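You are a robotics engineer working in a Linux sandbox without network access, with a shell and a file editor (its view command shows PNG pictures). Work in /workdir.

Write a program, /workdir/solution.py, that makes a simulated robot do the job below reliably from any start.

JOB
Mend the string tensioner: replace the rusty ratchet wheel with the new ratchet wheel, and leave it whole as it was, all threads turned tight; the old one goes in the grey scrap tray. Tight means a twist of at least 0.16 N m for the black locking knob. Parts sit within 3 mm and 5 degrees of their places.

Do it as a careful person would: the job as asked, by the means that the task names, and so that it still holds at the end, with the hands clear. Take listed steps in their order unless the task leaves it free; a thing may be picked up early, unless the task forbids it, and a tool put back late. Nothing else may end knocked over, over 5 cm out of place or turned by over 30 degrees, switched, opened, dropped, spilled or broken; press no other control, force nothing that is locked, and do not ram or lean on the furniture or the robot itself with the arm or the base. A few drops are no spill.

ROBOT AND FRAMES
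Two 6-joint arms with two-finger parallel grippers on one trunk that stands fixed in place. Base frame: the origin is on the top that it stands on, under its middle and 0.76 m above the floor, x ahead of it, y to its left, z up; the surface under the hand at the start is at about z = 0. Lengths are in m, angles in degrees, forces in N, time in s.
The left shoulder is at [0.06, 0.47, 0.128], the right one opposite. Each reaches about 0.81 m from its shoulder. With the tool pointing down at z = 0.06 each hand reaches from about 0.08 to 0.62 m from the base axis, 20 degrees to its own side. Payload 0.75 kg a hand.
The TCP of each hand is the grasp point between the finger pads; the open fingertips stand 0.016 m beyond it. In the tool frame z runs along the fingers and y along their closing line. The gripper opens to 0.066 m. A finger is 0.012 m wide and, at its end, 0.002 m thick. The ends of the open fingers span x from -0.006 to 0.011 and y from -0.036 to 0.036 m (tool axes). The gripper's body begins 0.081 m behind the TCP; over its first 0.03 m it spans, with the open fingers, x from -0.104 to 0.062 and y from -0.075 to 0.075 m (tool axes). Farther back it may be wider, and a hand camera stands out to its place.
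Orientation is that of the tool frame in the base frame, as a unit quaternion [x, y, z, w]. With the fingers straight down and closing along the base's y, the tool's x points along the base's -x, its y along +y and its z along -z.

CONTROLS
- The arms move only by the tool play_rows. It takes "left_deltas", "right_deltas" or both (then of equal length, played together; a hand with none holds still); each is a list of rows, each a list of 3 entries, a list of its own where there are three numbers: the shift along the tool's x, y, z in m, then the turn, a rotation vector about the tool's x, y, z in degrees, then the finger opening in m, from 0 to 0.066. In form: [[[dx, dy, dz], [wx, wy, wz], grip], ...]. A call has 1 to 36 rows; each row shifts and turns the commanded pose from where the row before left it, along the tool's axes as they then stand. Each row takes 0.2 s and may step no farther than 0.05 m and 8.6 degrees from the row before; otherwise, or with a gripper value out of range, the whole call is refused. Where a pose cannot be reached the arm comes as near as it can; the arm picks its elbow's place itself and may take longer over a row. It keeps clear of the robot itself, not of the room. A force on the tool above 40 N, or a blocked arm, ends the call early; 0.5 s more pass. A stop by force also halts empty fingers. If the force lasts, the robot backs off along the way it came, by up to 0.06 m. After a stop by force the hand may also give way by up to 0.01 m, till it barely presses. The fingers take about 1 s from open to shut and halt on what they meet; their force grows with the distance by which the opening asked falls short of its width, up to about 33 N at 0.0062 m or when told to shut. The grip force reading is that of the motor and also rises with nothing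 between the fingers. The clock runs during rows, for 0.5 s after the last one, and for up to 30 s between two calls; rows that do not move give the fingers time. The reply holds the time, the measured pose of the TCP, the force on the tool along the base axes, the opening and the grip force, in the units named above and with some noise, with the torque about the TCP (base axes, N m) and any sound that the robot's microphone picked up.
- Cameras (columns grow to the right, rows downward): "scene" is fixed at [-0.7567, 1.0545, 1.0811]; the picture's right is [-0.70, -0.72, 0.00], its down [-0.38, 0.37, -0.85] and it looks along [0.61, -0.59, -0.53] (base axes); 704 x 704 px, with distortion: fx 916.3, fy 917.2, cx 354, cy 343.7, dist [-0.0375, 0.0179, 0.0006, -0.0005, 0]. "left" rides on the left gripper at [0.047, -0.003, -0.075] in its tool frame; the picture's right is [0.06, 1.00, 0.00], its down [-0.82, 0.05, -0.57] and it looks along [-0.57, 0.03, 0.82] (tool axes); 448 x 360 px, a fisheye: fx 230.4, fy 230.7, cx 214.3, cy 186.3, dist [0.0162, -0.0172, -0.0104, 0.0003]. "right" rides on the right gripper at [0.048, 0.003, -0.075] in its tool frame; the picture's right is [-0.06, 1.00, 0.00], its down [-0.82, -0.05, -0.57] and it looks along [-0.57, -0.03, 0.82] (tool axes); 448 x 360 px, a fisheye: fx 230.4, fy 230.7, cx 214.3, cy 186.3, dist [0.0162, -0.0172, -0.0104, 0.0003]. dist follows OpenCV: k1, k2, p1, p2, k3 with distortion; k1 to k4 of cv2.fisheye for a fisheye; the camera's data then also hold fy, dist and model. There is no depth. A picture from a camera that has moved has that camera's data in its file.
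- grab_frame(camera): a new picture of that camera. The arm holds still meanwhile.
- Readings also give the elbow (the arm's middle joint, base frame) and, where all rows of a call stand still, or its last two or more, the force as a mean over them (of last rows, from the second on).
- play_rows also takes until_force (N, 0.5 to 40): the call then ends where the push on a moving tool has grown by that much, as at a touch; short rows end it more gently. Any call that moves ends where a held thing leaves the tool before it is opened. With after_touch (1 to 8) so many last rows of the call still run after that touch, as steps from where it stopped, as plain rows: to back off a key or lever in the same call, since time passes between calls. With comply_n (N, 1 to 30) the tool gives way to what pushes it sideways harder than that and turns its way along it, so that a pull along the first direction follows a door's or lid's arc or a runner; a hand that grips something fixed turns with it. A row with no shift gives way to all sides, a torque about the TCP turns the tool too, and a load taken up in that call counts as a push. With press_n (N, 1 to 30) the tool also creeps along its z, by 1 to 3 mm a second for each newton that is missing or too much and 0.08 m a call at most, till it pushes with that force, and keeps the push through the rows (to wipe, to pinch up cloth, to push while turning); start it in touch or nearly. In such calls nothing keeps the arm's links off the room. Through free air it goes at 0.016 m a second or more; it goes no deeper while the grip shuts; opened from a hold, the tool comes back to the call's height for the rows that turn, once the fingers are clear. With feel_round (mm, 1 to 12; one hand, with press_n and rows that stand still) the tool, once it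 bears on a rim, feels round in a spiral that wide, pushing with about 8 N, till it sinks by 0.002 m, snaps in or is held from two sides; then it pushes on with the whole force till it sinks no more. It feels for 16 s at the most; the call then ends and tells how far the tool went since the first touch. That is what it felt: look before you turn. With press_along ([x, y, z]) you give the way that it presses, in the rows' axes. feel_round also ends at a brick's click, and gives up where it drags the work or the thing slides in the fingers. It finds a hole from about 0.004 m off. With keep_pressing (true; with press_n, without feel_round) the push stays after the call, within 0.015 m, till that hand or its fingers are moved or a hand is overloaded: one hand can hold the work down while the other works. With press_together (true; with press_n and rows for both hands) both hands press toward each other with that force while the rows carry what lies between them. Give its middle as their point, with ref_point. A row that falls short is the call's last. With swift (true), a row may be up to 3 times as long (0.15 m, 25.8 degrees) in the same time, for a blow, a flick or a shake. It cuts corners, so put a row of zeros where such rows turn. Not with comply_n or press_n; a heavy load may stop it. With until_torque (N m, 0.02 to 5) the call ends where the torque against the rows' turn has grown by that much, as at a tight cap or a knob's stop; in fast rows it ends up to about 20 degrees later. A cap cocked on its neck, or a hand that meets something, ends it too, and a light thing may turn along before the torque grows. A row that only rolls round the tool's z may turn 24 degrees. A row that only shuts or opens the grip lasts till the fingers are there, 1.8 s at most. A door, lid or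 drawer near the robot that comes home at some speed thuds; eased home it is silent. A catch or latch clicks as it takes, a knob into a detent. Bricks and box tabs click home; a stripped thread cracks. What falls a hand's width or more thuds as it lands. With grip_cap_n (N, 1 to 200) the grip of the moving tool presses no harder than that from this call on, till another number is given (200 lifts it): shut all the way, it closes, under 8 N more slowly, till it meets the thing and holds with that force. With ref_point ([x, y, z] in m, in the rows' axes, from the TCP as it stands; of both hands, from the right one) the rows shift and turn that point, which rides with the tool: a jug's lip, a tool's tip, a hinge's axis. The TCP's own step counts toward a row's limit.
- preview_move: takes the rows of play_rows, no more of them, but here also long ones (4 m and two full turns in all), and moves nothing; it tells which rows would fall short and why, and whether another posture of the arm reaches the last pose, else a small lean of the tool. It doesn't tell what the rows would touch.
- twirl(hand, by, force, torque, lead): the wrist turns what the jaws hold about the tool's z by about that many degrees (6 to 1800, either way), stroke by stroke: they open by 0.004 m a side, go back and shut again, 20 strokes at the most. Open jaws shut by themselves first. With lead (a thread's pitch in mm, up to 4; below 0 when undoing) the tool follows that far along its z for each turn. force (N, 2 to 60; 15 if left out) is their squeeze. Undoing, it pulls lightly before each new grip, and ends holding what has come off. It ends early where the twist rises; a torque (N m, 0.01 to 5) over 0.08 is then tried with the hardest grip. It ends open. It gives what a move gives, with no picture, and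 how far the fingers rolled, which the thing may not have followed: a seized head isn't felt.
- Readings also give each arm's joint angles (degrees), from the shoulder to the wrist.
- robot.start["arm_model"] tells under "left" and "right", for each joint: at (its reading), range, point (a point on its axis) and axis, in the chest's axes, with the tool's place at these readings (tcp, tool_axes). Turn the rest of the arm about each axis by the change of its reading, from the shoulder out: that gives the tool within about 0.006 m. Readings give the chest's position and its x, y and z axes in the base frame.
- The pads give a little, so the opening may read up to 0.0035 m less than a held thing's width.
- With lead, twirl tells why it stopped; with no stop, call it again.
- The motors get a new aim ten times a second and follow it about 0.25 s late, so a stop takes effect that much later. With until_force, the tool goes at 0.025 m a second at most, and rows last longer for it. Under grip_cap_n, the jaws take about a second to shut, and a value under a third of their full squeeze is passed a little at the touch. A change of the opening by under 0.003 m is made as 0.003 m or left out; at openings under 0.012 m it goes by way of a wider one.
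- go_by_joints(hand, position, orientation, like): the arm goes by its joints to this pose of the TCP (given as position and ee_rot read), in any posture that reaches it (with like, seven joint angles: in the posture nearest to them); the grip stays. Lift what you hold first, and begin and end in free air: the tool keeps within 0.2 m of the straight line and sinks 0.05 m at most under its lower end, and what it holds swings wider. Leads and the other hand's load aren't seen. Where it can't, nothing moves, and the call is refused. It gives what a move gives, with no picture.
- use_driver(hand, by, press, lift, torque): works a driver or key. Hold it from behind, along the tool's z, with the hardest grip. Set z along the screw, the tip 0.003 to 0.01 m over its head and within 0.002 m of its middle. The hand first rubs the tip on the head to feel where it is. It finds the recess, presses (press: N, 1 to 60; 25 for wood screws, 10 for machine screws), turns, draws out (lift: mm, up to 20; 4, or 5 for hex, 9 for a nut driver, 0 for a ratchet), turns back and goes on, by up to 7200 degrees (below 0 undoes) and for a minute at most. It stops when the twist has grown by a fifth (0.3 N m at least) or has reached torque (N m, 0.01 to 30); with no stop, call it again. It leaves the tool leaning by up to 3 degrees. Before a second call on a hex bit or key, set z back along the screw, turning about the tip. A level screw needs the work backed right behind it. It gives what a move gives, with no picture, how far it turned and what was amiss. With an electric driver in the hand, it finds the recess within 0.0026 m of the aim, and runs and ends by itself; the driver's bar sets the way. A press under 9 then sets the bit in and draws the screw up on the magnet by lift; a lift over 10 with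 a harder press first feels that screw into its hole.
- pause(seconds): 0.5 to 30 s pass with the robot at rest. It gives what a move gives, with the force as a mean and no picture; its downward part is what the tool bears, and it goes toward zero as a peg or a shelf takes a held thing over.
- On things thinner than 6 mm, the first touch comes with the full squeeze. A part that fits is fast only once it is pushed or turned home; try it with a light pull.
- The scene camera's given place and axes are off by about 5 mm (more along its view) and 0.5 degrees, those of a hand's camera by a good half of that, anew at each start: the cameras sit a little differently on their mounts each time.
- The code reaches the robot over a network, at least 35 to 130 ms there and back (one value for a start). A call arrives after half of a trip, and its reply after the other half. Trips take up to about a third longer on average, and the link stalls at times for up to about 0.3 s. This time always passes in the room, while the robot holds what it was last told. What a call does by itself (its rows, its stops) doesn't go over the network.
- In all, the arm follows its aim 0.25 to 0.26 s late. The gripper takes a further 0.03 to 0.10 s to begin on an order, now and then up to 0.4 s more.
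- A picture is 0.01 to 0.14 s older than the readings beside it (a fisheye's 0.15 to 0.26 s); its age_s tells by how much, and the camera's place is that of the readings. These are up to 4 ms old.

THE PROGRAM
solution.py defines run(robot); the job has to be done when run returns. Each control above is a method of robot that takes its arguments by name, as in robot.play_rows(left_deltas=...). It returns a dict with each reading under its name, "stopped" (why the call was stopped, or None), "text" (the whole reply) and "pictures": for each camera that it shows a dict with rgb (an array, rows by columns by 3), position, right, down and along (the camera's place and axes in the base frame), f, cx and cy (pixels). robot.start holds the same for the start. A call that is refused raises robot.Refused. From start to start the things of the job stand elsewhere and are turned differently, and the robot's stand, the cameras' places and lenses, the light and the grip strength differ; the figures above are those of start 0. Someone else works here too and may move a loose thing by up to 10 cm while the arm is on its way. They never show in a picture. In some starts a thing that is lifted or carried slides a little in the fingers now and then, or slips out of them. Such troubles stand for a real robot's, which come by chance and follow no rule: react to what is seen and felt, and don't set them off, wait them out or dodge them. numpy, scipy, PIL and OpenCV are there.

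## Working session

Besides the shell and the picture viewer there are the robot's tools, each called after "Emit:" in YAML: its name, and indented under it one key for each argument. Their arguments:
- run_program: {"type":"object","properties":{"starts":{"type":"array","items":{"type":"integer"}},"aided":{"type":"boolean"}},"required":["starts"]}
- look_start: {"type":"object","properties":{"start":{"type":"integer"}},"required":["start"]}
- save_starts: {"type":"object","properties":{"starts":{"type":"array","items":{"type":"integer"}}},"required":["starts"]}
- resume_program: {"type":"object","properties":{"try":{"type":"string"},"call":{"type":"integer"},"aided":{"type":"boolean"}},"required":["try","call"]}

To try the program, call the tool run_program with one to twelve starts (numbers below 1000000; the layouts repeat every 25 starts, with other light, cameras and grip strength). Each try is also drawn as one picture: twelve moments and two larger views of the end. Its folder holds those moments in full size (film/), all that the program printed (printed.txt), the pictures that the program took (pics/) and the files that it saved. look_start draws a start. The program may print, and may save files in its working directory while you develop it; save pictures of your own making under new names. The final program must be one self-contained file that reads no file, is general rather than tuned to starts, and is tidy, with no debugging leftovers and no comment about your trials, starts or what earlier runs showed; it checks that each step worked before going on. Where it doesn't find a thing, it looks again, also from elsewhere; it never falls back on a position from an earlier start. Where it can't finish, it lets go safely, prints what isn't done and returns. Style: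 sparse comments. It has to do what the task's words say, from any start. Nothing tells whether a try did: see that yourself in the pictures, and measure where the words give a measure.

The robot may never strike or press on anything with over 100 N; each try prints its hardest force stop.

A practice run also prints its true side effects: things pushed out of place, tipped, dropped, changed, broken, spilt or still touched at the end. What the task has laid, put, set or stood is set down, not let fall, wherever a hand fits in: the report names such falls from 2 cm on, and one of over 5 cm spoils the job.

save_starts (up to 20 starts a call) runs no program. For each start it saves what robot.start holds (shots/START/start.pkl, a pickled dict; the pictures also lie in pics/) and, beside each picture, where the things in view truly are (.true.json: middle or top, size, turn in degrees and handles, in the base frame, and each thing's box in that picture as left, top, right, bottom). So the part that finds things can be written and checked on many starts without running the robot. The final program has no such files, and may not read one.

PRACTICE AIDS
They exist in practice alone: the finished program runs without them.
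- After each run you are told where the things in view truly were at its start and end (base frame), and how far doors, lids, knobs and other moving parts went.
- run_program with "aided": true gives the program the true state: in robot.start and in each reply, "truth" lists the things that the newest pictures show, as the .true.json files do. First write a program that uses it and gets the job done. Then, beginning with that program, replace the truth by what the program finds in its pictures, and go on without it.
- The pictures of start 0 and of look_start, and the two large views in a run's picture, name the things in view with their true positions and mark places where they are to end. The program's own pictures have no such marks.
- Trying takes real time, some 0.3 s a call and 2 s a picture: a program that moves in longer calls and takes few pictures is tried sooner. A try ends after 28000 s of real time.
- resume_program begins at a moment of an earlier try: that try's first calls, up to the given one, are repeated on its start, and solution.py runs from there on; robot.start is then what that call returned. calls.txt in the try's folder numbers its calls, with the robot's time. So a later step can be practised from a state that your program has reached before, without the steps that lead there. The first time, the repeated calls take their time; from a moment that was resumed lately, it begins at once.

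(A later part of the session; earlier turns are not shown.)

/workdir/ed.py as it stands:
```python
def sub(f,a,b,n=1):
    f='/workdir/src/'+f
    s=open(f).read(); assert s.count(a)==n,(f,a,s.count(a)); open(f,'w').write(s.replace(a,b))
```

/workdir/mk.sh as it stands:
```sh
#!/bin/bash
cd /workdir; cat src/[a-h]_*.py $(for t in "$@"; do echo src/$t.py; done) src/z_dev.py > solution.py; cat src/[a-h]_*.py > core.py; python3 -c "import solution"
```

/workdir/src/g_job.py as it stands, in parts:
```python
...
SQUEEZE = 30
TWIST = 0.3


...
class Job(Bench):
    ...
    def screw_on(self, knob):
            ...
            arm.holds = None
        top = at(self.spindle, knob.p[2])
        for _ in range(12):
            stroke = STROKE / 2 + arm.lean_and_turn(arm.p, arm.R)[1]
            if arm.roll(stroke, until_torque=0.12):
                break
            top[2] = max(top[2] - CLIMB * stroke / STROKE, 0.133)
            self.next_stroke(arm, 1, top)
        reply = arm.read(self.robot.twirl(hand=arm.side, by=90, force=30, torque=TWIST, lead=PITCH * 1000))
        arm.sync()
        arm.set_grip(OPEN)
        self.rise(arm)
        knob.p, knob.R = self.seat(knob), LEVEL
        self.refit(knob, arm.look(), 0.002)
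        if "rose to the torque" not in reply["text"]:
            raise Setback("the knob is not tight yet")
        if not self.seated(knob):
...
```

```bash
cd /workdir && cat src/a_arm.py src/b_view.py src/c_edges.py
```

```text
"""Mend the string tensioner: swap the rusty ratchet wheel for the new one."""
import contextlib
import copy

import cv2
import numpy as np
from scipy.optimize import least_squares
from scipy.spatial.transform import Rotation

UP = np.array([0.0, 0.0, 1.0])
LEVEL = np.eye(3)
DOWN = np.diag([-1.0, 1.0, -1.0])
OPEN = 0.066
TIPS = np.array([0.003, 0.0, 0.016])  # between the fingertips, in tool axes
JOINTS = [0, 1, 3, 4, 5, 6]


class Trouble(Exception):
    """The job cannot be finished."""


class Setback(Trouble):
    """A step has failed and may be tried again."""


def rot(vector):
    return Rotation.from_rotvec(vector).as_matrix()


def rotvec(matrix):
    return Rotation.from_matrix(matrix).as_rotvec()


def unit(v):
    return v / np.linalg.norm(v, axis=-1, keepdims=True)


def wrap(angle, period=2 * np.pi):
    return (angle + period / 2) % period - period / 2


def at(xy, z):
    return np.array([xy[0], xy[1], z])


def toward(yaw):
    return np.array([np.cos(yaw), np.sin(yaw)])


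def apart(a, b):
    return np.linalg.norm(np.asarray(a)[..., :2] - np.asarray(b)[..., :2], axis=-1)


def pointing_down(yaw):
    """The tool pointing down, its camera looking toward yaw and its fingers closing across it."""
    return rot(UP * yaw) @ DOWN


def turn_onto(a, b):
    axis = np.cross(a, b)
    return rot(axis * np.arctan2(np.linalg.norm(axis), a @ b) / (np.linalg.norm(axis) + 1e-12))


def given_pose(picture):
    axes = np.array([picture["right"], picture["down"], picture["along"]]).T
    return rot(rotvec(axes)), np.array(picture["position"], float)


class Arm:
    """One arm, driven in true poses: its joint offsets and joint friction are taken into account."""

    def __init__(self, robot, side):
        self.robot, self.side = robot, side
        model = robot.start["arm_model"][side]
        chest = np.array(robot.start["chest position"])
        self.q0 = np.radians(model["at"])[JOINTS]
        self.limits = np.radians(model["range"])[JOINTS]
        self.points = np.array(model["point"])[JOINTS] + chest
        self.axes = unit(np.array(model["axis"])[JOINTS])
        self.p0 = np.array(model["tcp"]) + chest
        self.R0 = rot(rotvec(np.array(model["tool_axes"]).T))
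        self.foot = at(self.points[0], 0.0)
        R, t = given_pose(robot.start["pictures"][side])
        self.eye_R, self.eye_t = self.R0.T @ R, self.R0.T @ (t - self.p0)
        # Offsets of five joints, the foot's turn and shift, the camera mount's turn and shift.
        self.errors = np.zeros(17)
        self.trim = np.zeros((2, 6))
        self.grip, self.holds = OPEN, None
        self.read(robot.start)
        self.command = self.q.copy()

    def fk(self, q, jacobian=False):
        R, t, axes, points = np.eye(3), np.zeros(3), [], []
        for axis, point, r in zip(self.axes, self.points, rot(self.axes * (q - self.q0)[:, None])):
            axes.append(R @ axis)
            points.append(R @ point + t)
            t = t + R @ (point - r @ point)
            R = R @ r
        p = R @ self.p0 + t
        if not jacobian:
            return p, R @ self.R0
        axes = np.array(axes)
        return p, R @ self.R0, np.vstack([np.cross(axes, p - np.array(points)).T, axes.T])

    def ik(self, p, R, q):
        q = q.copy()
        for _ in range(60):
            now_p, now_R, J = self.fk(q, True)
            miss = np.r_[p - now_p, rotvec(R @ now_R.T)]
            if np.abs(miss).max() < 1e-6:
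                return q
            step = np.linalg.solve(J.T @ J + 1e-6 * np.eye(6), J.T @ miss)
            q += step * min(1.0, 0.25 / np.abs(step).max())
        raise Setback(f"the {self.side} arm cannot reach {np.round(p, 3)}")

    def true_pose(self, q, errors):
        p, R = self.fk(q + np.r_[0.0, errors[:5]])
        lean = rot(errors[5:8])
        return self.foot + errors[8:11] + lean @ (p - self.foot), lean @ R

    def joints_for(self, p, R, near):
        offsets, lean = np.r_[0.0, self.errors[:5]], rot(self.errors[5:8])
        return self.ik(self.foot + lean.T @ (p - self.foot - self.errors[8:11]), lean.T @ R, near + offsets) - offsets

    def shift_frame(self, seen, true, turn):
        """Moves the arm's idea of the room, so that what it saw at one place lies at another."""
        turn = rot(UP * turn)
        self.errors[5:8] = rotvec(turn @ rot(self.errors[5:8]))
        self.errors[8:11] = at(true, 0.0) + turn @ (self.foot + self.errors[8:11] - at(seen, 0.0)) - self.foot
        self.read(self.reply)

    def read(self, reply):
        self.reply = reply
        q = np.radians(reply[self.side + "_joint angles"])[JOINTS]
        p, _, J = self.fk(q, True)
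        miss = np.array(reply[self.side + "_position"]) - p
        self.q = q + np.linalg.solve(J[:3].T @ J[:3] + 0.02 * np.eye(6), J[:3].T @ miss)
        self.p, self.R = self.true_pose(self.q, self.errors)
        self.width = reply[self.side + "_gripper_width"]
        self.force = np.array(reply.get(self.side + "_mean force", reply[self.side + "_wrist_force"]))
        return reply

    def heading(self, xy):
        return np.arctan2(xy[1] - self.foot[1], xy[0] - self.foot[0])

    def upright(self, xy, turn=0.0):
        return pointing_down(self.heading(xy) + turn)

    def lean_and_turn(self, p, R):
        lean = turn_onto(-UP, R[:, 2])
        ahead = -(lean.T @ R)[:, 0]
        return rotvec(lean), wrap(np.arctan2(ahead[1], ahead[0]) - self.heading(p))

    def distance(self, xy):
        return apart(xy, self.foot + self.errors[8:11])

    def beyond(self, xy, z):
        """How far a place lies outside the reach of the hand pointing down."""
        return self.distance(xy) - np.interp(z, [0.075, 0.165, 0.2, 0.25], [0.578, 0.55, 0.53, 0.495])

    def nearest(self, xy, z):
        shift = np.clip(0.0, self.beyond(xy, z), self.distance(xy) - 0.16)
        return at(xy[:2] - shift * toward(self.heading(xy)), z)

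    def lag(self, q, way):
        """Where each joint comes to rest beside its command after moving the given way."""
        load = 0.49 * np.sin(q[1] + 0.2) + 0.3 * np.sin(q[1] + q[2])
        ahead = np.radians([-0.18, -0.45 + 1.2 * load, 0.15, -0.2, -0.35, -0.1])
        back = np.radians([0.1, 0.55 + 3.3 * load, 0.9, 0.15, 0.25, 0.1])
        return np.where(way > 0, ahead + self.trim[0], back + self.trim[1])

    def play(self, commands, **options):
        rows = []
        p, R = self.fk(self.command)
        for command in commands:
            to_p, to_R = self.fk(command)
            shift, turn = R.T @ (to_p - p), np.degrees(rotvec(R.T @ to_R))
            n = int(max(np.linalg.norm(shift) / 0.049, np.linalg.norm(turn) / 8.5)) + 1
            part = rot(np.radians(turn) / n)
            for _ in range(n):
                rows.append([(shift / n).tolist(), (turn / n).tolist(), self.grip])
                shift = part.T @ shift
            p, R = to_p, to_R
        self.command = commands[-1].copy()
        return self.send(rows, **options)

    def send(self, rows, **options):
        for i in range(0, len(rows), 36):
            reply = self.read(self.robot.play_rows(**{self.side + "_deltas": rows[i:i + 36]}, **options))
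            if reply["stopped"] or "out of reach" in reply["text"]:
                self.sync()
                return reply["stopped"] or "out of reach"
        return None

    def follow(self, poses, step=0.03, rest=2, **options):
        """Goes through true poses in straight lines; returns why it was stopped, if it was."""
        p, R, path = self.p, self.R, [self.q]
        for to_p, to_R in poses:
            turn = rotvec(R.T @ to_R)
            n = int(max(np.linalg.norm(to_p - p) / step, np.linalg.norm(turn) / np.radians(6.5))) + 1
            for k in np.arange(1, n + 1) / n:
                path.append(self.joints_for(p + k * (to_p - p), R @ rot(k * turn), path[-1]))
            p, R = to_p, to_R
        return self.trace(path[1:], rest, **options)

    def trace(self, path, rest=2, **options):
        """Leads each joint's command by its friction; a joint that need hardly move is left at rest."""
        anchor, way = self.q.copy(), np.zeros(6)
        command, commands = self.command.copy(), []
        for q in path:
            ahead = (q - anchor) * way > 0
            moves = ahead | (np.abs(q - anchor) > np.radians([0.12, 0.1, 0.12, 0.25, 0.15, 0.3]))
            way, anchor = np.where(moves, np.sign(q - anchor), way), np.where(moves, q, anchor)
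            command = np.where(moves, q - self.lag(q, way), command)
            commands.append(command)
        return self.play(commands + [command] * rest, **options)

    def reaches(self, p, R):
        """Whether the hand can turn to these axes where it is, and then go to the place."""
        (now_p, now_R), (to_p, to_R) = self.fk(self.command), self.fk(self.joints_for(p, R, self.q))
        rows = [[[0, 0, 0], np.degrees(rotvec(now_R.T @ to_R)).tolist(), self.grip],
                [((to_p - now_p) @ to_R).tolist(), [0, 0, 0], self.grip]]
        return "fall short" not in self.robot.preview_move(**{self.side + "_deltas": rows})["text"]

    def aim(self, p, R, within=0.0006):
        """Comes down to a pose with a run-up of every joint, anew till friction is allowed for."""
        goal = self.joints_for(p, R, self.q)
        run = self.joints_for(p + UP * 0.01, R, goal) - goal
        run = np.where(run >= 0, 1, -1) * np.maximum(np.abs(run), np.radians(0.8))
        run[[0, 3, 5]] = np.radians([0.8, 1.0, 1.0])
        for _ in range(7):
            self.trace([goal + k * run for k in (1.0, 1.0, 0.75, 0.5, 0.25, 0.0)], rest=3)
            if apart(self.p, p) < within:
                return
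            self.trim[(run > 0).astype(int), range(6)] += np.clip(0.8 * (self.q - goal), -0.005, 0.005)

    def roll(self, angle, pace=24.0, **options):
        """Turns the last joint alone; above 0 is clockwise seen from above."""
        n = int(abs(np.degrees(angle)) / pace) + 1
        self.command[5] += angle * np.sign(self.axes[5] @ self.R0[:, 2])
        rows = [[[0, 0, 0], [0, 0, np.degrees(angle) / n], self.grip]] * n + [[[0, 0, 0], [0, 0, 0], self.grip]]
        return self.send(rows, **options)

    def sync(self, command=None):
        """Sets the robot's commanded pose, which stops and long chains of rows leave uncertain."""
        self.command = (self.q if command is None else command).copy()
        p, R = self.fk(self.command)
        with contextlib.suppress(self.robot.Refused):
            self.read(self.robot.go_by_joints(hand=self.side, position=p.tolist(),
                                              orientation=Rotation.from_matrix(R).as_quat().tolist(),
                                              like=self.reply[self.side + "_joint angles"]))

    def set_grip(self, width, rest=2, **options):
        self.grip = float(np.clip(width, 0.0, OPEN))
        return self.play([self.command] * (1 + rest), **options)

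    def look(self):
        return View(self.robot.grab_frame(camera=self.side)["pictures"][self.side], self)


class Grid:
    """A level raster: columns run along x, rows along y."""

    def __init__(self, low, high, cell):
        self.low, self.cell = np.array(low, float), cell
        self.x, self.y = np.meshgrid(np.arange(low[0], high[0], cell, dtype=np.float32),
                                     np.arange(low[1], high[1], cell, dtype=np.float32))

    def points(self, z):
        return np.dstack([self.x, self.y, np.full_like(self.x, z)])

    def place(self, cells):
        return self.low + self.cell * np.asarray(cells, float)

    def cells(self, xy):
        return (np.asarray(xy)[..., :2] - self.low) / self.cell


TABLE = Grid((-0.05, -0.6), (0.6, 0.55), 0.001)


class View:
    """A hand camera's picture with its true pose."""

    def __init__(self, picture, arm):
        self.arm, self.width = arm, arm.width
        self.rgb = np.asarray(picture["rgb"], np.float32)
        self.gray = cv2.cvtColor(self.rgb, cv2.COLOR_RGB2GRAY)
        self.tone = np.sqrt(self.rgb * (100 / max(np.median(self.gray), 10)) + 8)
        self.soft = cv2.GaussianBlur(self.tone, (0, 0), 0.6)
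        self.f = np.array([picture["f"], picture["fy"]], np.float32)
        self.c = np.array([picture["cx"], picture["cy"]], np.float32)
        self.k = [float(k) for k in picture["dist"]]
        R, t = given_pose(picture)
        tool = R @ arm.eye_R.T
        self.q = arm.ik(t - tool @ arm.eye_t, tool, arm.q)
        self.place(arm.errors)
        self.free = self.clear_of_fingers()

    def pose(self, errors):
        p, R = self.arm.true_pose(self.q, errors)
        return R @ rot(errors[11:14]) @ self.arm.eye_R, p + R @ (self.arm.eye_t + errors[14:]), p, R

    def place(self, errors):
        self.R, self.t, self.tool_p, self.tool_R = self.pose(errors)

    def bent(self, angle):
        a2, k = angle * angle, self.k
        return 1 + a2 * (k[0] + a2 * (k[1] + a2 * (k[2] + a2 * k[3])))

    def project(self, points):
        points = np.asarray(points)
        c = (points - self.t.astype(points.dtype)) @ self.R.astype(points.dtype)
        r = np.hypot(c[..., 0], c[..., 1]) + 1e-9
        angle = np.arctan2(r, c[..., 2])
        pixels = c[..., :2] * (angle * self.bent(angle) / r)[..., None] * self.f + self.c
        return np.where((angle < 1.25)[..., None], pixels, -99)

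    def rays(self, pixels):
        a = (np.asarray(pixels, float) - self.c) / self.f
        d = np.linalg.norm(a, axis=-1) + 1e-12
        angle = d.copy()
        for _ in range(8):
            angle = d / self.bent(angle)
        return np.concatenate([a * (np.sin(angle) / d)[..., None], np.cos(angle)[..., None]], -1) @ self.R.T

    def on_level(self, pixels, z):
        rays = self.rays(pixels)
        return self.t + rays * ((z - self.t[2]) / rays[..., 2:])

    def sample(self, image, points, how=cv2.INTER_LINEAR):
        u = self.project(points).astype(np.float32)
        return cv2.remap(image, u[..., 0], u[..., 1], how)

    def clear_of_fingers(self):
        free = np.zeros(self.gray.shape, np.uint8)
        cv2.circle(free, tuple(int(c) for c in self.c), 245, 1, -1)
        half = self.width / 2
        for side in (-1, 1):
            finger = np.array([[x, side * (half + y), z] for x, y, z in (
                (0.012, -0.002, 0.019), (0.012, 0.006, 0.019), (-0.008, -0.002, 0.019), (-0.008, 0.006, 0.019),
                (0.014, -0.002, -0.04), (0.014, 0.03, -0.03), (0.014, 0.045, -0.05), (-0.03, -0.002, -0.07),
                (0.005, -0.002, -0.07), (-0.01, 0.05, -0.07))])
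            pixels = self.project(self.tool_p + finger @ self.tool_R.T)
            corner = [[free.shape[1] * (side > 0), y] for y in (170, free.shape[0])]
            hull = cv2.convexHull(np.vstack([pixels[pixels[:, 0] != -99], corner]).astype(np.int32))
            cv2.fillConvexPoly(free, hull, 0)
        return free

    def without(self, points):
        """The same view, with what lies behind these points left out."""
        view, pixels = copy.copy(self), self.project(points)
        view.free = cv2.fillConvexPoly(self.free.copy(), cv2.convexHull(pixels.astype(np.int32)), 0)
        return view

    def flatten(self):
        """Lays the picture on the table, with even contrast."""
        points = TABLE.points(0.0)
        near = np.hypot(TABLE.x - self.t[0], TABLE.y - self.t[1]) < 1.5 * self.t[2]
        seen = ((self.sample(self.free, points, cv2.INTER_NEAREST) > 0) & near).astype(np.float32)
        gray = cv2.GaussianBlur(self.sample(self.gray, points), (0, 0), 0.8)
        weight = cv2.blur(seen, (25, 25)) + 1e-3
        gray = (gray - cv2.blur(gray * seen, (25, 25)) / weight) * seen
        gray /= np.sqrt(np.abs(cv2.blur(gray * gray, (25, 25))) / weight + 25)
        self.flat = np.clip(128 + 50 * gray, 0, 255).astype(np.uint8)
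        self.flat_seen = cv2.erode(seen.astype(np.uint8), np.ones((17, 17), np.uint8))


class Outline:
    """Points on a thing's edges, in its own axes, with the way each edge runs (anticlockwise round the thing).

    side 1 marks lower edges, seen where the wall faces the camera, -1 upper edges, which stand
    out where it faces away, 0 edges seen all round. rough is how far the true edge strays.
    """

    def __init__(self, points, ways, side=0, rough=0.0):
        self.points, self.ways = np.array(points), np.array(ways)
        self.normals = np.cross(self.ways, UP)
        self.side, self.rough = side + np.zeros(len(points)), rough + np.zeros(len(points))

    def __add__(self, other):
        return Outline(*(np.concatenate([getattr(self, name), getattr(other, name)])
                         for name in ("points", "ways", "side", "rough")))

    def raised(self, z):
        return Outline(self.points + UP * z, self.ways, self.side, self.rough)


def ring(radius, z=0.0, side=0, rough=0.0):
    a = np.linspace(0, 2 * np.pi, int(24 + 2400 * radius), endpoint=False)
    return Outline(np.c_[radius * np.cos(a), radius * np.sin(a), z + 0 * a], np.c_[-np.sin(a), np.cos(a), 0 * a],
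                   side, rough)


def line(a, b, side=0, gap=0.003):
    a, b = np.array(a), np.array(b)
    n = int(np.linalg.norm(b - a) / gap) + 1
    return Outline(np.linspace(a, b, n + 2)[1:-1], [unit(b - a)] * n, side)


def rectangle(length, width, z=0.0, side=0, corner=0.008):
    x, y = length / 2, width / 2
    edges = [line([s * x, s * (corner - y), z], [s * x, s * (y - corner), z], side)
             + line([s * (x - corner), s * y, z], [s * (corner - x), s * y, z], side) for s in (1, -1)]
    return edges[0] + edges[1]


def level_edges(view, grid, z):
    """Edge directions (as doubled angles) of a picture laid on the level z, and where it shows that level."""
    points = grid.points(z)
    seen = view.sample(view.free, points, cv2.INTER_NEAREST) > 0
    seen &= np.hypot(grid.x - view.t[0], grid.y - view.t[1]) < 1.7 * (view.t[2] - z)
    seen = cv2.erode(seen.astype(np.uint8), np.ones((3, 3), np.uint8)).astype(np.float32)
    image = cv2.GaussianBlur(view.sample(view.tone, points), (0, 0), 0.7)
    gx, gy = (cv2.Sobel(image, cv2.CV_32F, 1 - k, k, scale=0.125) for k in (0, 1))
    power = (gx * gx + gy * gy).sum(2)
    scale = seen / (power + cv2.blur(power, (5, 5)) + 0.02) * 1.6
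    return (gx * gx - gy * gy).sum(2) * scale, 2 * (gx * gy).sum(2) * scale, seen


def outline_votes(edges, grid, outline, yaw=0.0):
    """For each cell as the outline's middle: the share of it that edges bear out, and the share in sight."""
    points, normals = (a @ rot(UP * yaw).T for a in (outline.points, outline.normals))
    cells = points[:, :2] / grid.cell
    half = int(np.abs(cells).max()) + 2
    low = np.floor(cells).astype(int)
    weights = (normals[:, 0] ** 2 - normals[:, 1] ** 2, 2 * normals[:, 0] * normals[:, 1], np.ones(len(cells)))
    maps = []
    for image, weight in zip(edges, weights):
        kernel = np.zeros((2 * half + 1, 2 * half + 1), np.float32)
        for corner in ((0, 0), (0, 1), (1, 0), (1, 1)):
            share = np.prod(1 - np.abs(low + corner - cells), axis=1)
            np.add.at(kernel, (half + low[:, 1] + corner[1], half + low[:, 0] + corner[0]), weight * share)
        maps.append(cv2.filter2D(image, -1, kernel / len(cells), borderType=cv2.BORDER_CONSTANT))
    return maps[0] + maps[1], maps[2]


def peaks(score, grid, count=5, apart=0.015):
    score, found = score.copy(), []
    for _ in range(count):
        row, column = np.unravel_index(np.argmax(score), score.shape)
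        found.append((grid.place([column, row]), float(score[row, column])))
        cv2.circle(score, (int(column), int(row)), int(apart / grid.cell), -9.0, -1)
    return found


def edges_across(view, outline, p, R, reach):
    """Edges that cross the outline's normals within reach pixels.

    Gives, for each point in sight: how a change of pose moves it, its roughness in pixels, and
    the places and strengths of the edges along its normal.
    """
    points, normals = p + outline.points @ R.T, outline.normals @ R.T
    facing = (unit(view.t - points) * normals).sum(1)
    keep = (facing * outline.side >= 0) & (view.sample(view.free, points[None], cv2.INTER_NEAREST)[0] > 0)
    if keep.sum() < 4:
        return None
    points = points[keep]
    u = view.project(points)
    slopes = np.stack([view.project(points + 1e-5 * axis) - u for axis in R.T], 2) / 1e-5
    along = unit(np.einsum("nij,nj->ni", slopes, outline.ways[keep]))
    across = along[:, ::-1] * [1, -1]
    shift = np.einsum("ni,nij->nj", across, slopes)
    steps = np.arange(-reach - 1.5, reach + 1.6, 0.5)
    lanes = []
    for lane in (-1.2, 0.0, 1.2):
        pixels = (u[:, None] + across[:, None] * steps[:, None] + lane * along[:, None]).astype(np.float32)
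        lanes.append(cv2.remap(view.soft, pixels[..., 0], pixels[..., 1], cv2.INTER_LINEAR,
                               borderMode=cv2.BORDER_REPLICATE))
    profile = sum(lanes) / 3
    rise = np.linalg.norm(profile[:, 4:] - profile[:, :-4], axis=2) / 2
    sideways = np.linalg.norm(lanes[2] - lanes[0], axis=2)[:, 3:-3] / 2.4
    before, top, after = rise[:, :-2], rise[:, 1:-1], rise[:, 2:]
    places = steps[3:-3] + 0.25 * np.clip((after - before) / (2 * top - before - after + 1e-9), -1, 1)
    strengths = (top > before) * (top >= after) * top ** 2 / (top ** 2 + 4 * sideways ** 2 + 0.25 ** 2)
    rough = outline.rough[keep] * np.abs((shift * outline.normals[keep]).sum(1))
    return np.c_[shift, np.cross(outline.points[keep], shift)], rough, places, strengths ** 2, np.flatnonzero(keep)


def fit_outline(views, outline, p, R, spread, reach=6):
    """Moves a pose till its outline lies on edges; spread is how freely, along and about its own axes.

    Gives the pose, the share of the outline in sight that edges bear out, and the share in sight.
    """
    spread, moved = np.array(spread, float), np.zeros(6)
    for reach, blurs in ((reach, (reach / 2, reach / 3, reach / 4)), (4, (1.5, 1.2, 1.0)), (3, (0.8, 0.6, 0.6))):
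        found = [e for e in (edges_across(view, outline, p, R, reach) for view in views) if e]
        if not found:
            return p, R, 0.0, 0.0
        J, rough, places, strengths, _ = (np.concatenate(a) for a in zip(*found))
        J, step = J * spread, np.zeros(6)
        for blur in np.repeat(blurs, 3):
            width = np.hypot(blur, rough)
            pull = strengths * np.exp(-0.5 * ((places - (J @ step)[:, None]) / width[:, None]) ** 2)
            mass = pull.sum(1) + 1e-9
            weight = mass / (mass + 0.15) / width ** 2 / 4
            aim = (pull * places).sum(1) / mass
            step = np.linalg.solve(J.T @ (J * weight[:, None]) + np.eye(6), J.T @ (weight * aim) - moved)
        moved += step
        p, R = p + R @ (step * spread)[:3], R @ rot((step * spread)[3:])
    whole = len(outline.side) - np.abs(outline.side).sum() / 2
    return p, R, float(np.sqrt(pull.max(1)).mean()), len(J) / len(views) / whole
```

```bash
cd /workdir && cat src/d_calibrate.py src/e_things.py src/f_bench.py src/tj.py src/z_dev.py brief.sh
```

```text
def shared_rays(a, b, levels):
    """Rays, in camera axes, to spots of the cloth that two views both show."""
    both = a.flat_seen & b.flat_seen
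    if both.sum() < 3000:
        return None
    here = cv2.goodFeaturesToTrack(a.flat, 200, 0.15, 8, mask=both, blockSize=9)
    if here is None:
        return None
    there, found, unlike = cv2.calcOpticalFlowPyrLK(a.flat, b.flat, here, None, winSize=(17, 17), maxLevel=levels)
    good = (found[:, 0] > 0) & (unlike[:, 0] < 14)
    if good.sum() < 20:
        return None
    here, there = here[good, 0], there[good, 0]
    _, flat = cv2.findHomography(here, there, cv2.RANSAC, 1.0)
    if flat is None or flat.sum() < 20:
        return None
    return [unit(np.c_[TABLE.place(c[flat[:, 0] > 0]), np.zeros(flat.sum())] - v.t) @ v.R
            for c, v in ((here, a), (there, b))]


def table_misses(pose_a, rays_a, pose_b, rays_b):
    """How far apart matched rays meet the table, as an angle."""
    spots, reach = [], []
    for (R, t), rays in ((pose_a, rays_a), (pose_b, rays_b)):
        rays = rays @ R.T
        reach.append(-t[2] / rays[:, 2:])
        spots.append(t[:2] + rays[:, :2] * reach[-1])
    return ((spots[0] - spots[1]) / np.hypot(*reach)).ravel()


def fingertips_seen(views):
    """Where the fingertips lie in the camera's axes, from views that were all taken with open fingers."""
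    view = copy.copy(views[0])
    view.soft = np.median([other.soft for other in views], 0).astype(np.float32)
    view.free = np.ones_like(view.free)
    half = np.mean([other.width for other in views]) / 2 + 0.0002
    fingers = [line([0.0071, s * half, 0.016], [-0.001, s * half, 0.016], gap=0.0007)
               + line([-0.0023, s * half, 0.014], [-0.0088, s * half, -0.024], gap=0.0015)
               + line([0.0086, s * (half + 0.002), 0.0136], [0.0134, s * (half + 0.0164), -0.014], gap=0.0012)
               for s in (-1, 1)]
    shifts = [[x, y, 0.0] for x in (-0.003, 0.003) for y in (-0.003, 0.003)]
    fits = [fit_outline([view], fingers[0] + fingers[1], view.tool_p + view.tool_R @ shift, view.tool_R,
                        [0.004] * 3 + [0] * 3, reach=12) for shift in shifts]
    p, R, borne, _ = max(fits, key=lambda fit: fit[2])
    return (p + R @ TIPS - view.t) @ view.R if borne > 0.6 else None


def calibrate(arm, views):
    """Finds the arm's errors with which all views agree on the cloth and show the fingers where they are."""
    spread = np.r_[np.radians([0.6, 0.6, 3, 3, 3, 0.5, 0.5, 1e-3]), 1e-6, 1e-6, 0.002, np.radians([0.3] * 3), [0.003] * 3]
    tips = fingertips_seen(views)
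    for levels in (3, 2, 0):
        for view in views:
            view.flatten()
        pairs = [(i, j, shared_rays(views[i], views[j], levels)) for i in range(len(views)) for j in range(i)]
        pairs = [pair for pair in pairs if pair[2]]
        if len(pairs) < len(views) - 1:
            return False

        def misses(x):
            poses = [view.pose(x * spread) for view in views]
            e = np.concatenate([table_misses(poses[i][:2], a, poses[j][:2], b) for i, j, (a, b) in pairs]) / 0.002
            R, t, tool_p, tool_R = poses[0]
            off = [] if tips is None else ((tool_p + tool_R @ TIPS - t) @ R - tips) / 0.00005
            return np.r_[e / (1 + e * e) ** 0.25, off, 4 * x]

        fit = least_squares(misses, arm.errors / spread, max_nfev=25)
        arm.errors = fit.x * spread
        for view in views:
            view.place(arm.errors)
    arm.read(arm.reply)
    arm.fit = (len(pairs), np.median(np.abs(fit.fun)), tips is not None)  #DEV
    return np.median(np.abs(fit.fun)) < 0.8


def bare_cloth(views):
    """Where views from different places agree on the table's level, so that nothing stands there."""
    def mean(image):
        return cv2.blur(image, (21, 21))

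    for view in views:
        view.flatten()
    flats = [cv2.GaussianBlur(view.flat.astype(np.float32) - 128, (0, 0), 1.0) for view in views]
    flats = [flat / np.sqrt(mean(flat * flat) + 30) for flat in flats]
    bare = np.zeros(TABLE.x.shape, np.uint8)
    for i, a in enumerate(views):
        for j, b in enumerate(views[:i]):
            if apart(a.t, b.t) > 0.06:
                bare |= (mean(flats[i] * flats[j]) > 0.55) & a.flat_seen & b.flat_seen
    return bare


CHROMA = np.array([[1, -1, 0], [1, 1, -2]], np.float32).T / np.sqrt([2, 6], dtype=np.float32)
GREY = (-0.02, -0.1)
SPINDLE_TIP = 0.121


class Part:
    """A round part. Its pose (p, R) is that of the middle of its top face."""

    def __init__(self, name, seat, height, radius, depth, face, colour, rims, shades=(0.4, 5.0)):
        self.name, self.seat, self.height, self.radius = name, seat, height, radius
        self.face, self.colour, self.shades = face, np.array(colour, np.float32), shades
        # Where its top lies in the hand. The knob, which has no hole, sits on the wrist's axis.
        self.grip = TIPS * [face[0] > 0, 0, 1] - UP * depth
        self.outline = rims + ring(0.0052) if face[0] else rims
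        self.p, self.R, self.lost = None, LEVEL, False
        self.held_p, self.held_R = self.grip, DOWN

    def tool_at(self, R):
        """Where the TCP holds the part by its rim, with the tool in these axes."""
        return self.p - 0.007 * self.R[:, 2] - R @ (self.grip + UP * 0.007)

    def hull(self, p, R, margin=0.0):
        rim = ring(self.radius + margin).points[::4]
        return p + np.vstack([rim, rim - UP * self.height]) @ R.T

    def likeness(self, rgb):
        """How well colours match the part's, however bright; glare may wash them out."""
        chroma = np.log(rgb + 12) @ CHROMA
        share = np.clip(chroma @ self.colour / (self.colour @ self.colour), 0.6, 1.3)
        return np.exp(-0.5 * ((chroma - share[..., None] * self.colour) ** 2).sum(-1) / 0.12 ** 2)

    def face_colours(self, view, p, R):
        points = np.stack([p + ring(0.01).points * r / 0.01 @ R.T for r in np.linspace(*self.face, 4)])
        seen = view.sample(view.free, points, cv2.INTER_NEAREST) > 0
        return view.sample(view.rgb, points)[seen] if seen.mean() > 0.4 else None

    def face_match(self, view, p, R):
        rgb = self.face_colours(view, p, R)
        return 0.0 if rgb is None else float(self.likeness(rgb).mean())

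    def shade_match(self, view, p, R):
        """Whether the face is about as light as the part's, beside the rest of the picture."""
        rgb = self.face_colours(view, p, R)
        shade = 1.0 if rgb is None else (np.median(rgb.mean(1)) + 1) / (np.median(view.gray) + 1)
        return min(1.0, shade / self.shades[0], self.shades[1] / shade)

    def fit(self, views, p, R, spread, reach=8):
        """The nearby pose that the views bear out best, and how well, from 0 to 1."""
        p, R, borne, seen = fit_outline(views, self.outline, p, R, spread, reach)
        colour = max(self.face_match(view, p, R) for view in views)
        return p, R, borne * min(1.0, colour / 0.5, seen / 0.5)

    def candidates(self, view, count=5):
        """Places that look like the part's face."""
        z = self.height + 0.006
        grid = Grid(view.t[:2] - 1.3 * (view.t[2] - z), view.t[:2] + 1.3 * (view.t[2] - z), 0.0015)
        points = grid.points(z)
        seen = (view.sample(view.free, points, cv2.INTER_NEAREST) > 0).astype(np.float32)
        rgb = cv2.GaussianBlur(view.sample(view.rgb, points), (0, 0), 0.7)
        light = np.log(rgb.mean(2) + 12)
        slope = np.hypot(*np.gradient(light))
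        even = (self.likeness(rgb) / (1 + (slope / 0.08) ** 2)).astype(np.float32)
        distance = np.hypot(*np.mgrid[-25:26, -25:26]) * grid.cell

        def mean(image, inner, outer):
            kernel = ((distance >= inner) & (distance <= outer)).astype(np.float32)
            return cv2.filter2D(image * seen, -1, kernel / kernel.sum(), borderType=cv2.BORDER_CONSTANT)

        score = mean(even, *self.face) - 0.5 * mean(even, self.radius + 0.003, self.radius + 0.009)
        if self.face[0]:
            score *= 0.6 + np.clip(mean(light, 0.007, 0.011) - mean(light, 0.0, 0.005), 0.0, 0.8)
        score *= mean(seen, 0.0, 0.012) > 0.95
        return [at(xy, z) for xy, value in peaks(score, grid, count) if value > 0.1]

    def seek(self, view):
        """Poses, with their scores, in which the part may be lying somewhere in a view."""
        found = []
        for p in self.candidates(view):
            fits = [self.fit([view], view.on_level(view.project(p), self.height + z), LEVEL,
                             [0.004] * 3 + [0.15, 0.15, 0]) for z in (0.0, 0.01, 0.02)]
            p, R, score = max(fits, key=lambda fit: fit[2])
            if p[2] > self.height - 0.012:
                found.append((p, R, score * self.shade_match(view, p, R)))
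        return sorted(found, key=lambda fit: -fit[2])


def make_parts():
    teeth = ring(0.0134) + ring(0.0246, -0.0043, rough=0.001)
    wheel = dict(seat=0.03, height=0.015, radius=0.026, depth=0.0125, face=(0.007, 0.021), rims=teeth)
    return (
        Part("rusty ratchet wheel", colour=(0.23, 0.2), **wheel),
        Part("new ratchet wheel", colour=GREY, **wheel),
        Part("brass drum half", 0.045, 0.014, 0.024, 0.0125, (0.007, 0.017), (0.19, 0.78),
             ring(0.0193) + ring(0.0239, -0.0048) + ring(0.0236, -0.014, 1)),
        Part("blue drum half", 0.059, 0.014, 0.024, 0.0115, (0.007, 0.021), (-0.4, -0.8),
             ring(0.0237, 0.0, -1) + ring(0.0238, -0.01, 1)),
        Part("white nylon collar", 0.073, 0.016, 0.013, 0.0125, (0.0068, 0.0112), GREY,
             ring(0.0128, 0.0, -1) + ring(0.0129, -0.016, 1), shades=(1.8, 20.0)),
        Part("red hand wheel", 0.089, 0.018, 0.0255, 0.014, (0.007, 0.022), (0.67, 0.32),
             ring(0.0254, 0.0, -1) + ring(0.0256, -0.0126, 1)),
        Part("black locking knob", 0.108, 0.025, 0.0167, 0.0135, (0.0, 0.014), GREY,
             ring(0.0165, 0.0, -1) + ring(0.0159, 0.0, 1) + ring(0.0161, -0.0176, 1), shades=(0.01, 0.8)))


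class Box:
    """A rectangular thing standing on the table, known by its upper edge."""

    def __init__(self, name, length, width, height, side, corner):
        self.name, self.size, self.height = name, np.array([length, width]), height
        self.outline = rectangle(length, width, 0.0, side, corner)
        self.edge = rectangle(length, width, 0.0, 0, 0.0)
        self.p, self.R, self.lost = None, LEVEL, False

    @property
    def yaw(self):
        return np.arctan2(self.R[1, 0], self.R[0, 0])

    def fit(self, views, p, R, reach=6):
        p, R, borne, seen = fit_outline(views, self.outline, p, R, [0.003, 0.003, 0, 0, 0, 0.04], reach)
        return p, R, borne * min(1.0, seen * len(views) / 0.4)

    def distance(self, xy, margin=0.0):
        local = (np.asarray(xy)[..., :2] - self.p[:2]) @ self.R[:2, :2]
        return np.linalg.norm(np.maximum(np.abs(local) - self.size / 2 - margin, 0.0), axis=-1)

    def seek(self, views, around, span):
        """Poses within span of a place, with their scores, the best first."""
        grid = Grid(around[:2] - span - self.size[0], around[:2] + span + self.size[0], 0.002)
        edges = [sum(maps) for maps in zip(*(level_edges(view, grid, self.height) for view in views))]
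        near = np.hypot(grid.x - around[0], grid.y - around[1]) < span
        guesses = []
        for yaw in np.radians(np.arange(0, 180, 3)):
            votes, seen = outline_votes(edges, grid, self.edge, yaw)
            guesses += [(score, tuple(xy), yaw) for xy, score in peaks(near * votes / (seen + 0.5), grid, 2, 0.03)]
        distinct = []
        for _, xy, yaw in sorted(guesses, reverse=True):
            if len(distinct) < 8 and all(apart(xy, a) > 0.012 or abs(wrap(yaw - b, np.pi)) > 0.15 for a, b in distinct):
                distinct.append((xy, yaw))
        return sorted((self.fit(views, at(xy, self.height), rot(UP * yaw)) for xy, yaw in distinct),
                      key=lambda fit: -fit[2])


HOVER, LOW = 0.165, 0.075  # heights of the TCP over the spindle and over the open table
TRUNK = np.zeros(2)


def hand_gap(points, p, R, inner):
    """About how near the open hand comes to some points; its fingers will close in to inner."""
    x, y, z = ((points - p) @ R).T
    back = TIPS[2] - z
    finger = np.max([-back, np.abs(x - TIPS[0]) - 0.006 - 0.1 * back, inner - np.abs(y),
                     0.85 * (np.abs(y) - 0.036 - 0.6 * back)], 0)
    body = np.max([z + 0.07, np.abs(x + 0.021) - 0.083, np.abs(y) - 0.075], 0)
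    return np.minimum(finger, body).min()


def slab(low, high, z):
    return Grid(low, np.add(high, 0.001), 0.004).points(z).reshape(-1, 3)


def pillar(radius, height):
    return np.vstack([ring(radius, z).points for z in np.arange(height, 0.0, -0.01)])


class Bench:
    """What is known of the things on the table."""

    def __init__(self):
        self.parts = make_parts()
        self.base = Box("tensioner base", 0.1885, 0.123, 0.019, -1, 0.008)
        self.tray = Box("grey scrap tray", 0.118, 0.098, 0.031, 0, 0.012)
        self.board = Box("spare part board", 0.09, 0.09, 0.008, -1, 0.004)
        self.spindle = None
        self.bare = np.zeros(TABLE.x.shape, np.uint8)

    def safe_height(self, xy):
        return np.clip(HOVER - 1.1 * min(apart(xy, self.spindle) - 0.06, 2 * (apart(xy, TRUNK) - 0.12)), LOW, HOVER)

    def on_spindle(self, part):
        return part.p is not None and apart(part.p, self.spindle) < 0.01

    def seat(self, part):
        return at(self.spindle, part.seat + part.height)

    def others(self, part):
        return [other for other in self.parts if other is not part and other.p is not None and not other.lost]

    def claimed(self, part, p):
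        """Whether another part is known to be at a place."""
        return any(np.linalg.norm(p - other.p) < 0.02 for other in self.others(part))

    def obstacles(self, part):
        """Clouds of points on all that stands round a part."""
        base, tray, board = self.base, self.tray, self.board
        clouds = [other.hull(other.p, other.R) for other in self.others(part)]
        clouds += [at(part.p, 0.0) + slab((-0.05, -0.05), (0.05, 0.05), 0.0),
                   at(self.spindle, 0.0) + pillar(0.005, 0.125), pillar(0.05, 0.15),
                   base.p + slab(-base.size / 2, base.size / 2, 0.0) @ base.R.T,
                   tray.p + np.vstack([tray.edge.points, tray.edge.raised(-0.015).points]) @ tray.R.T]
        if board.p is not None:
            clouds += [board.p + slab(-board.size / 2, board.size / 2, 0.0) @ board.R.T,
                       board.p + ring(0.005, 0.012).points]
        return clouds

    def grip_choices(self, arm, part, pitches=(0,)):
        """Tool axes for taking a loose part, the roomiest first."""
        clouds, choices = self.obstacles(part), []
        for pitch in np.radians(pitches):
            for turn in np.radians(np.arange(-135, 136, 7.5)):
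                R = turn_onto(UP, part.R[:, 2]) @ arm.upright(part.p, turn) @ rot([0, pitch, 0])
                gaps = np.array([hand_gap(cloud, part.tool_at(R), R, part.radius - 0.002) for cloud in clouds])
                choices.append((np.exp(-gaps / 0.005).sum() + 0.02 * turn ** 2 + pitch ** 2, R))
        return [R for _, R in sorted(choices, key=lambda choice: choice[0])]

    def spindle_axes(self, arm):
        """Fingers across the base, where they miss its pawl and post."""
        return arm.upright(self.spindle, wrap(self.base.yaw - arm.heading(self.spindle), np.pi))

    def free_spot(self, part, arms, near):
        """A bare place for a part that these arms reach, as near to another as may be."""
        xy = TABLE.points(0.0)[::4, ::4, :2]
        room = cv2.distanceTransform(self.bare, cv2.DIST_L2, 5)[::4, ::4] * TABLE.cell
        gaps = [room - 0.035, apart(xy, TRUNK) - 0.18, apart(xy, self.spindle) - 0.14, xy[..., 0] - 0.06]
        gaps += [box.distance(xy) - part.radius - 0.028 for box in (self.base, self.tray, self.board)
                 if box.p is not None]
        gaps += [apart(xy, other.p) - other.radius - part.radius - 0.03 for other in self.others(part)]
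        for arm in arms:
            gaps += [arm.distance(xy) - 0.17, -5 * (arm.beyond(xy, LOW) + 0.008)]
        cost = apart(xy, near) + sum((np.minimum(gap, 0) / 0.015) ** 2 for gap in gaps)
        return xy[np.unravel_index(np.argmin(cost), cost.shape)].astype(float)

NOTES = []
RESUME = None
def test(robot):
    if RESUME: S = pickle.load(open(RESUME, 'rb')); robot.start = S['start']
    job = Job(robot); robot.job = job
    def note(*a):
        line = '%3d %5.0f ' % (robot.n, robot.t) + ' '.join(str(x) for x in a); NOTES.append(line)
        open('notes.txt', 'a').write(line + '\n')
    def mm(v): return '[' + ' '.join('%.1f' % (x * 1000) for x in v) + ']'
    def deg(v): return '[' + ' '.join('%.1f' % np.degrees(x) for x in v) + ']'
    def tr(part):
        x = robot.truth.get(part.name)
        return '' if not x else 'T%s t%s' % (mm(x['centre']), x['tilt'])
    last = {}
    fit = Part.fit
    def spy_fit(s, *a, **k):
        r = fit(s, *a, **k); last['q'] = max(r[2], last.get('q', 0) if last.get('n') == robot.n else 0); last['n'] = robot.n; return r
    Part.fit = spy_fit
    def after(cls, name, say):
        f = getattr(cls, name)
        def g(*a, **k):
            try: r = f(*a, **k)
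            except Trouble as e:
                if last.get('e') is not e: note('!!', name, str(e), 'q %.2f' % last.get('q', 0))
                last['e'] = e; raise
            t = say(r, *a)
            if t: note(name, t)
            return r
        setattr(cls, name, g)
    after(Job, 'survey', lambda r, j, arm, *a: '%s %s %s yaw %.1f base %s q %.2f %s' % (arm.side, arm.fit, mm(r[1]), np.degrees(r[2]), mm(j.base.p), last['q'], deg(arm.errors[:5])))
    after(Job, 'find_things', lambda r, j: 'tray %s new %s %s board %s' % (mm(j.tray.p), mm(j.new.p), tr(j.new), j.board.p is not None and mm(j.board.p)))
    after(Job, 'refit', lambda r, j, part, *a: '%s %s tilt %s moved %.1f q %.2f %s' % (part.name[:9], mm(part.p), deg(part.R[:2, 2]), r * 1000, last['q'], tr(part)))
    after(Job, 'in_hand', lambda r, j, arm: '%s %s held %s tilt %s w %.1f F %s q %.2f %s' % (arm.holds.name[:9], mm(arm.holds.p), mm(arm.holds.held_p - arm.holds.grip), deg(arm.holds.held_R[:2, 2]), arm.width * 1000, np.round(arm.force), last['q'], tr(arm.holds)))
    after(Job, 'lower', lambda r, j, arm, p, R: '%s off %s F %s' % (r, mm(arm.p - p), np.round(arm.force)))
    after(Arm, 'aim', lambda r, arm, p, R: 'off %s' % mm(arm.p - p))
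    after(Arm, 'send', lambda r, arm, *a: r and '%s %s F %s' % (r[8:18] + r[32:60], mm(arm.p), np.round(arm.force)))
    after(Arm, 'roll', lambda r, arm, a: a * (1 if job.new.p is not None and job.on_spindle(job.new) else -1) > 0 and '%s F %s Tz %s q6 %.0f' % (mm(arm.p), np.round(arm.force), arm.reply[arm.side + '_ft_torque'][2], np.degrees(arm.q[5])))
    def dump(k):
        pickle.dump(dict(k=k, errors={a.side: a.errors for a in job.arms}, trim={a.side: a.trim for a in job.arms}, start=robot.start, spindle=job.spindle, bare=job.bare,
            active=job.active and job.active.side, things=[(x.p, x.R) for x in job.parts + (job.base, job.tray, job.board)]), open('state_%03d.pkl' % robot.n, 'wb'))
    def stepped(r, j, step, part):
        k = j.steps().index((step, part)) + 1; dump(k); return '===== %d %s %s' % (k, part.name, tr(part))
    after(Job, 'persist', stepped)
    srch = Job.search
    def limited(j, part):
        last['s'] = last.get('s', 0) + 1
        if last['s'] > 5: raise Trouble('dev limit')
        return srch(j, part)
    Job.search = limited
    after(Job, 'find_things', lambda r, j: dump(0))
    after(Job, 'search', lambda r, j, part: '%s %s %s' % (part.name, mm(part.p), tr(part)))
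    after(Job, 'confirm', lambda r, j, part, p, R: '%s %s %s q %.2f %s' % (part.name[:9], mm(p), r, last['q'], tr(part)))
    after(Job, 'locate', lambda r, j, box, *a: '%s %s %s' % (box.name, mm(box.p), tr(box)))
    after(Job, 'reach_round', lambda r, j, arm, part, *a: '%s %s pitch %.0f' % (arm.side, mm(part.held_p - part.grip), np.degrees(part.held_R[0, 2])))
    after(Arm, 'sync', lambda r, arm, *a: '')
    after(Job, 'recover', lambda r, j: 'ok')
    after(Job, 'check_hold', lambda r, j, arm: '')
    after(Job, 'move', lambda r, j, *a: '')
    for nm in ('enter', 'mount', 'screw_on', 'unscrew', 'check_base', 'grip_axes', 'bring'): after(Job, nm, lambda *a: '')
    tw = robot.twirl
    def twirl(**k):
        r = tw(**k); note('twirl', r['stopped'], r['text'].split('chest axes')[1][55:].strip().replace('\n', ' ')); return r
    robot.twirl = twirl
    try:
        if RESUME:
            robot.n = int(RESUME[-7:-4]); now = robot.pause(seconds=0.5)
            for a in job.arms: a.errors, a.trim = S['errors'][a.side], S['trim'][a.side]; a.read(now); a.sync()
            job.spindle, job.bare, job.active = S['spindle'], S['bare'], S['active'] and getattr(job, S['active'])
            for x, (p, R) in zip(job.parts + (job.base, job.tray, job.board), S['things']): x.p, x.R = p, R
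            if 'experiment' in globals(): return experiment(job, robot, note, mm, tr)
            for step, part in job.steps()[S['k']:]: job.persist(step, part)
            job.retire(job.active)
        else: job.run()
        print('done')
    finally:
        robot.grab_frame(camera='scene')
        pickle.dump({n: x for n, x in robot.truth.items()}, open('truth.pkl', 'wb'))


import pickle, time, traceback
np.set_printoptions(precision=2, suppress=True, linewidth=200)
class Spy:
    def __init__(s, robot):
        s._r = robot; s.log = []; s.start = robot.start; s.Refused = robot.Refused; s.n = 0; s.t = 0; s.truth = {}
        s.note(robot.start)
    def note(s, r):
        for x in r.get('truth', []) or []: s.truth[x['name']] = x
    def __getattr__(s, name):
        f = getattr(s._r, name)
        def g(**k):
            try: r = f(**k)
            except s.Refused as e:
                open('notes.txt', 'a').write('!! REFUSED %s %s\n' % (name, str(e)[:150])); raise
            s.n += 1; s.t = r.get('time', s.t)
            s.log.append((name, k, r)); s.note(r)
            return r
        return g
def run(robot):
    spy = Spy(robot)
    try:
        test(spy)
    except Exception:
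        t = traceback.format_exc(); open("trace.txt", "w").write(t); print(t.splitlines()[-1], [l.split()[-1] for l in t.splitlines() if "File" in l and l.split()[-1] != "g"])
    finally:
        pickle.dump((robot.start, spy.log), open('log.pkl', 'wb'))
#!/bin/bash
for d in /workdir/runs/$1*; do echo "## $(basename $d)"; grep -E '!!|search|locate|twirl|lower False' $d/notes.txt | cut -c1-${2:-170} | head -${3:-9}; tail -1 $d/notes.txt | cut -c1-130; done
```

```bash
cd /workdir && python3 - <<'E'
from ed import sub
sub('g_job.py','TWIST = 0.3\n','TWIST = 0.35\n')
sub('g_job.py','by=90, force=30','by=180, force=30')
E
./mk.sh tj && grep -n "^RESUME" solution.py
```

```text
1380:RESUME = None
```

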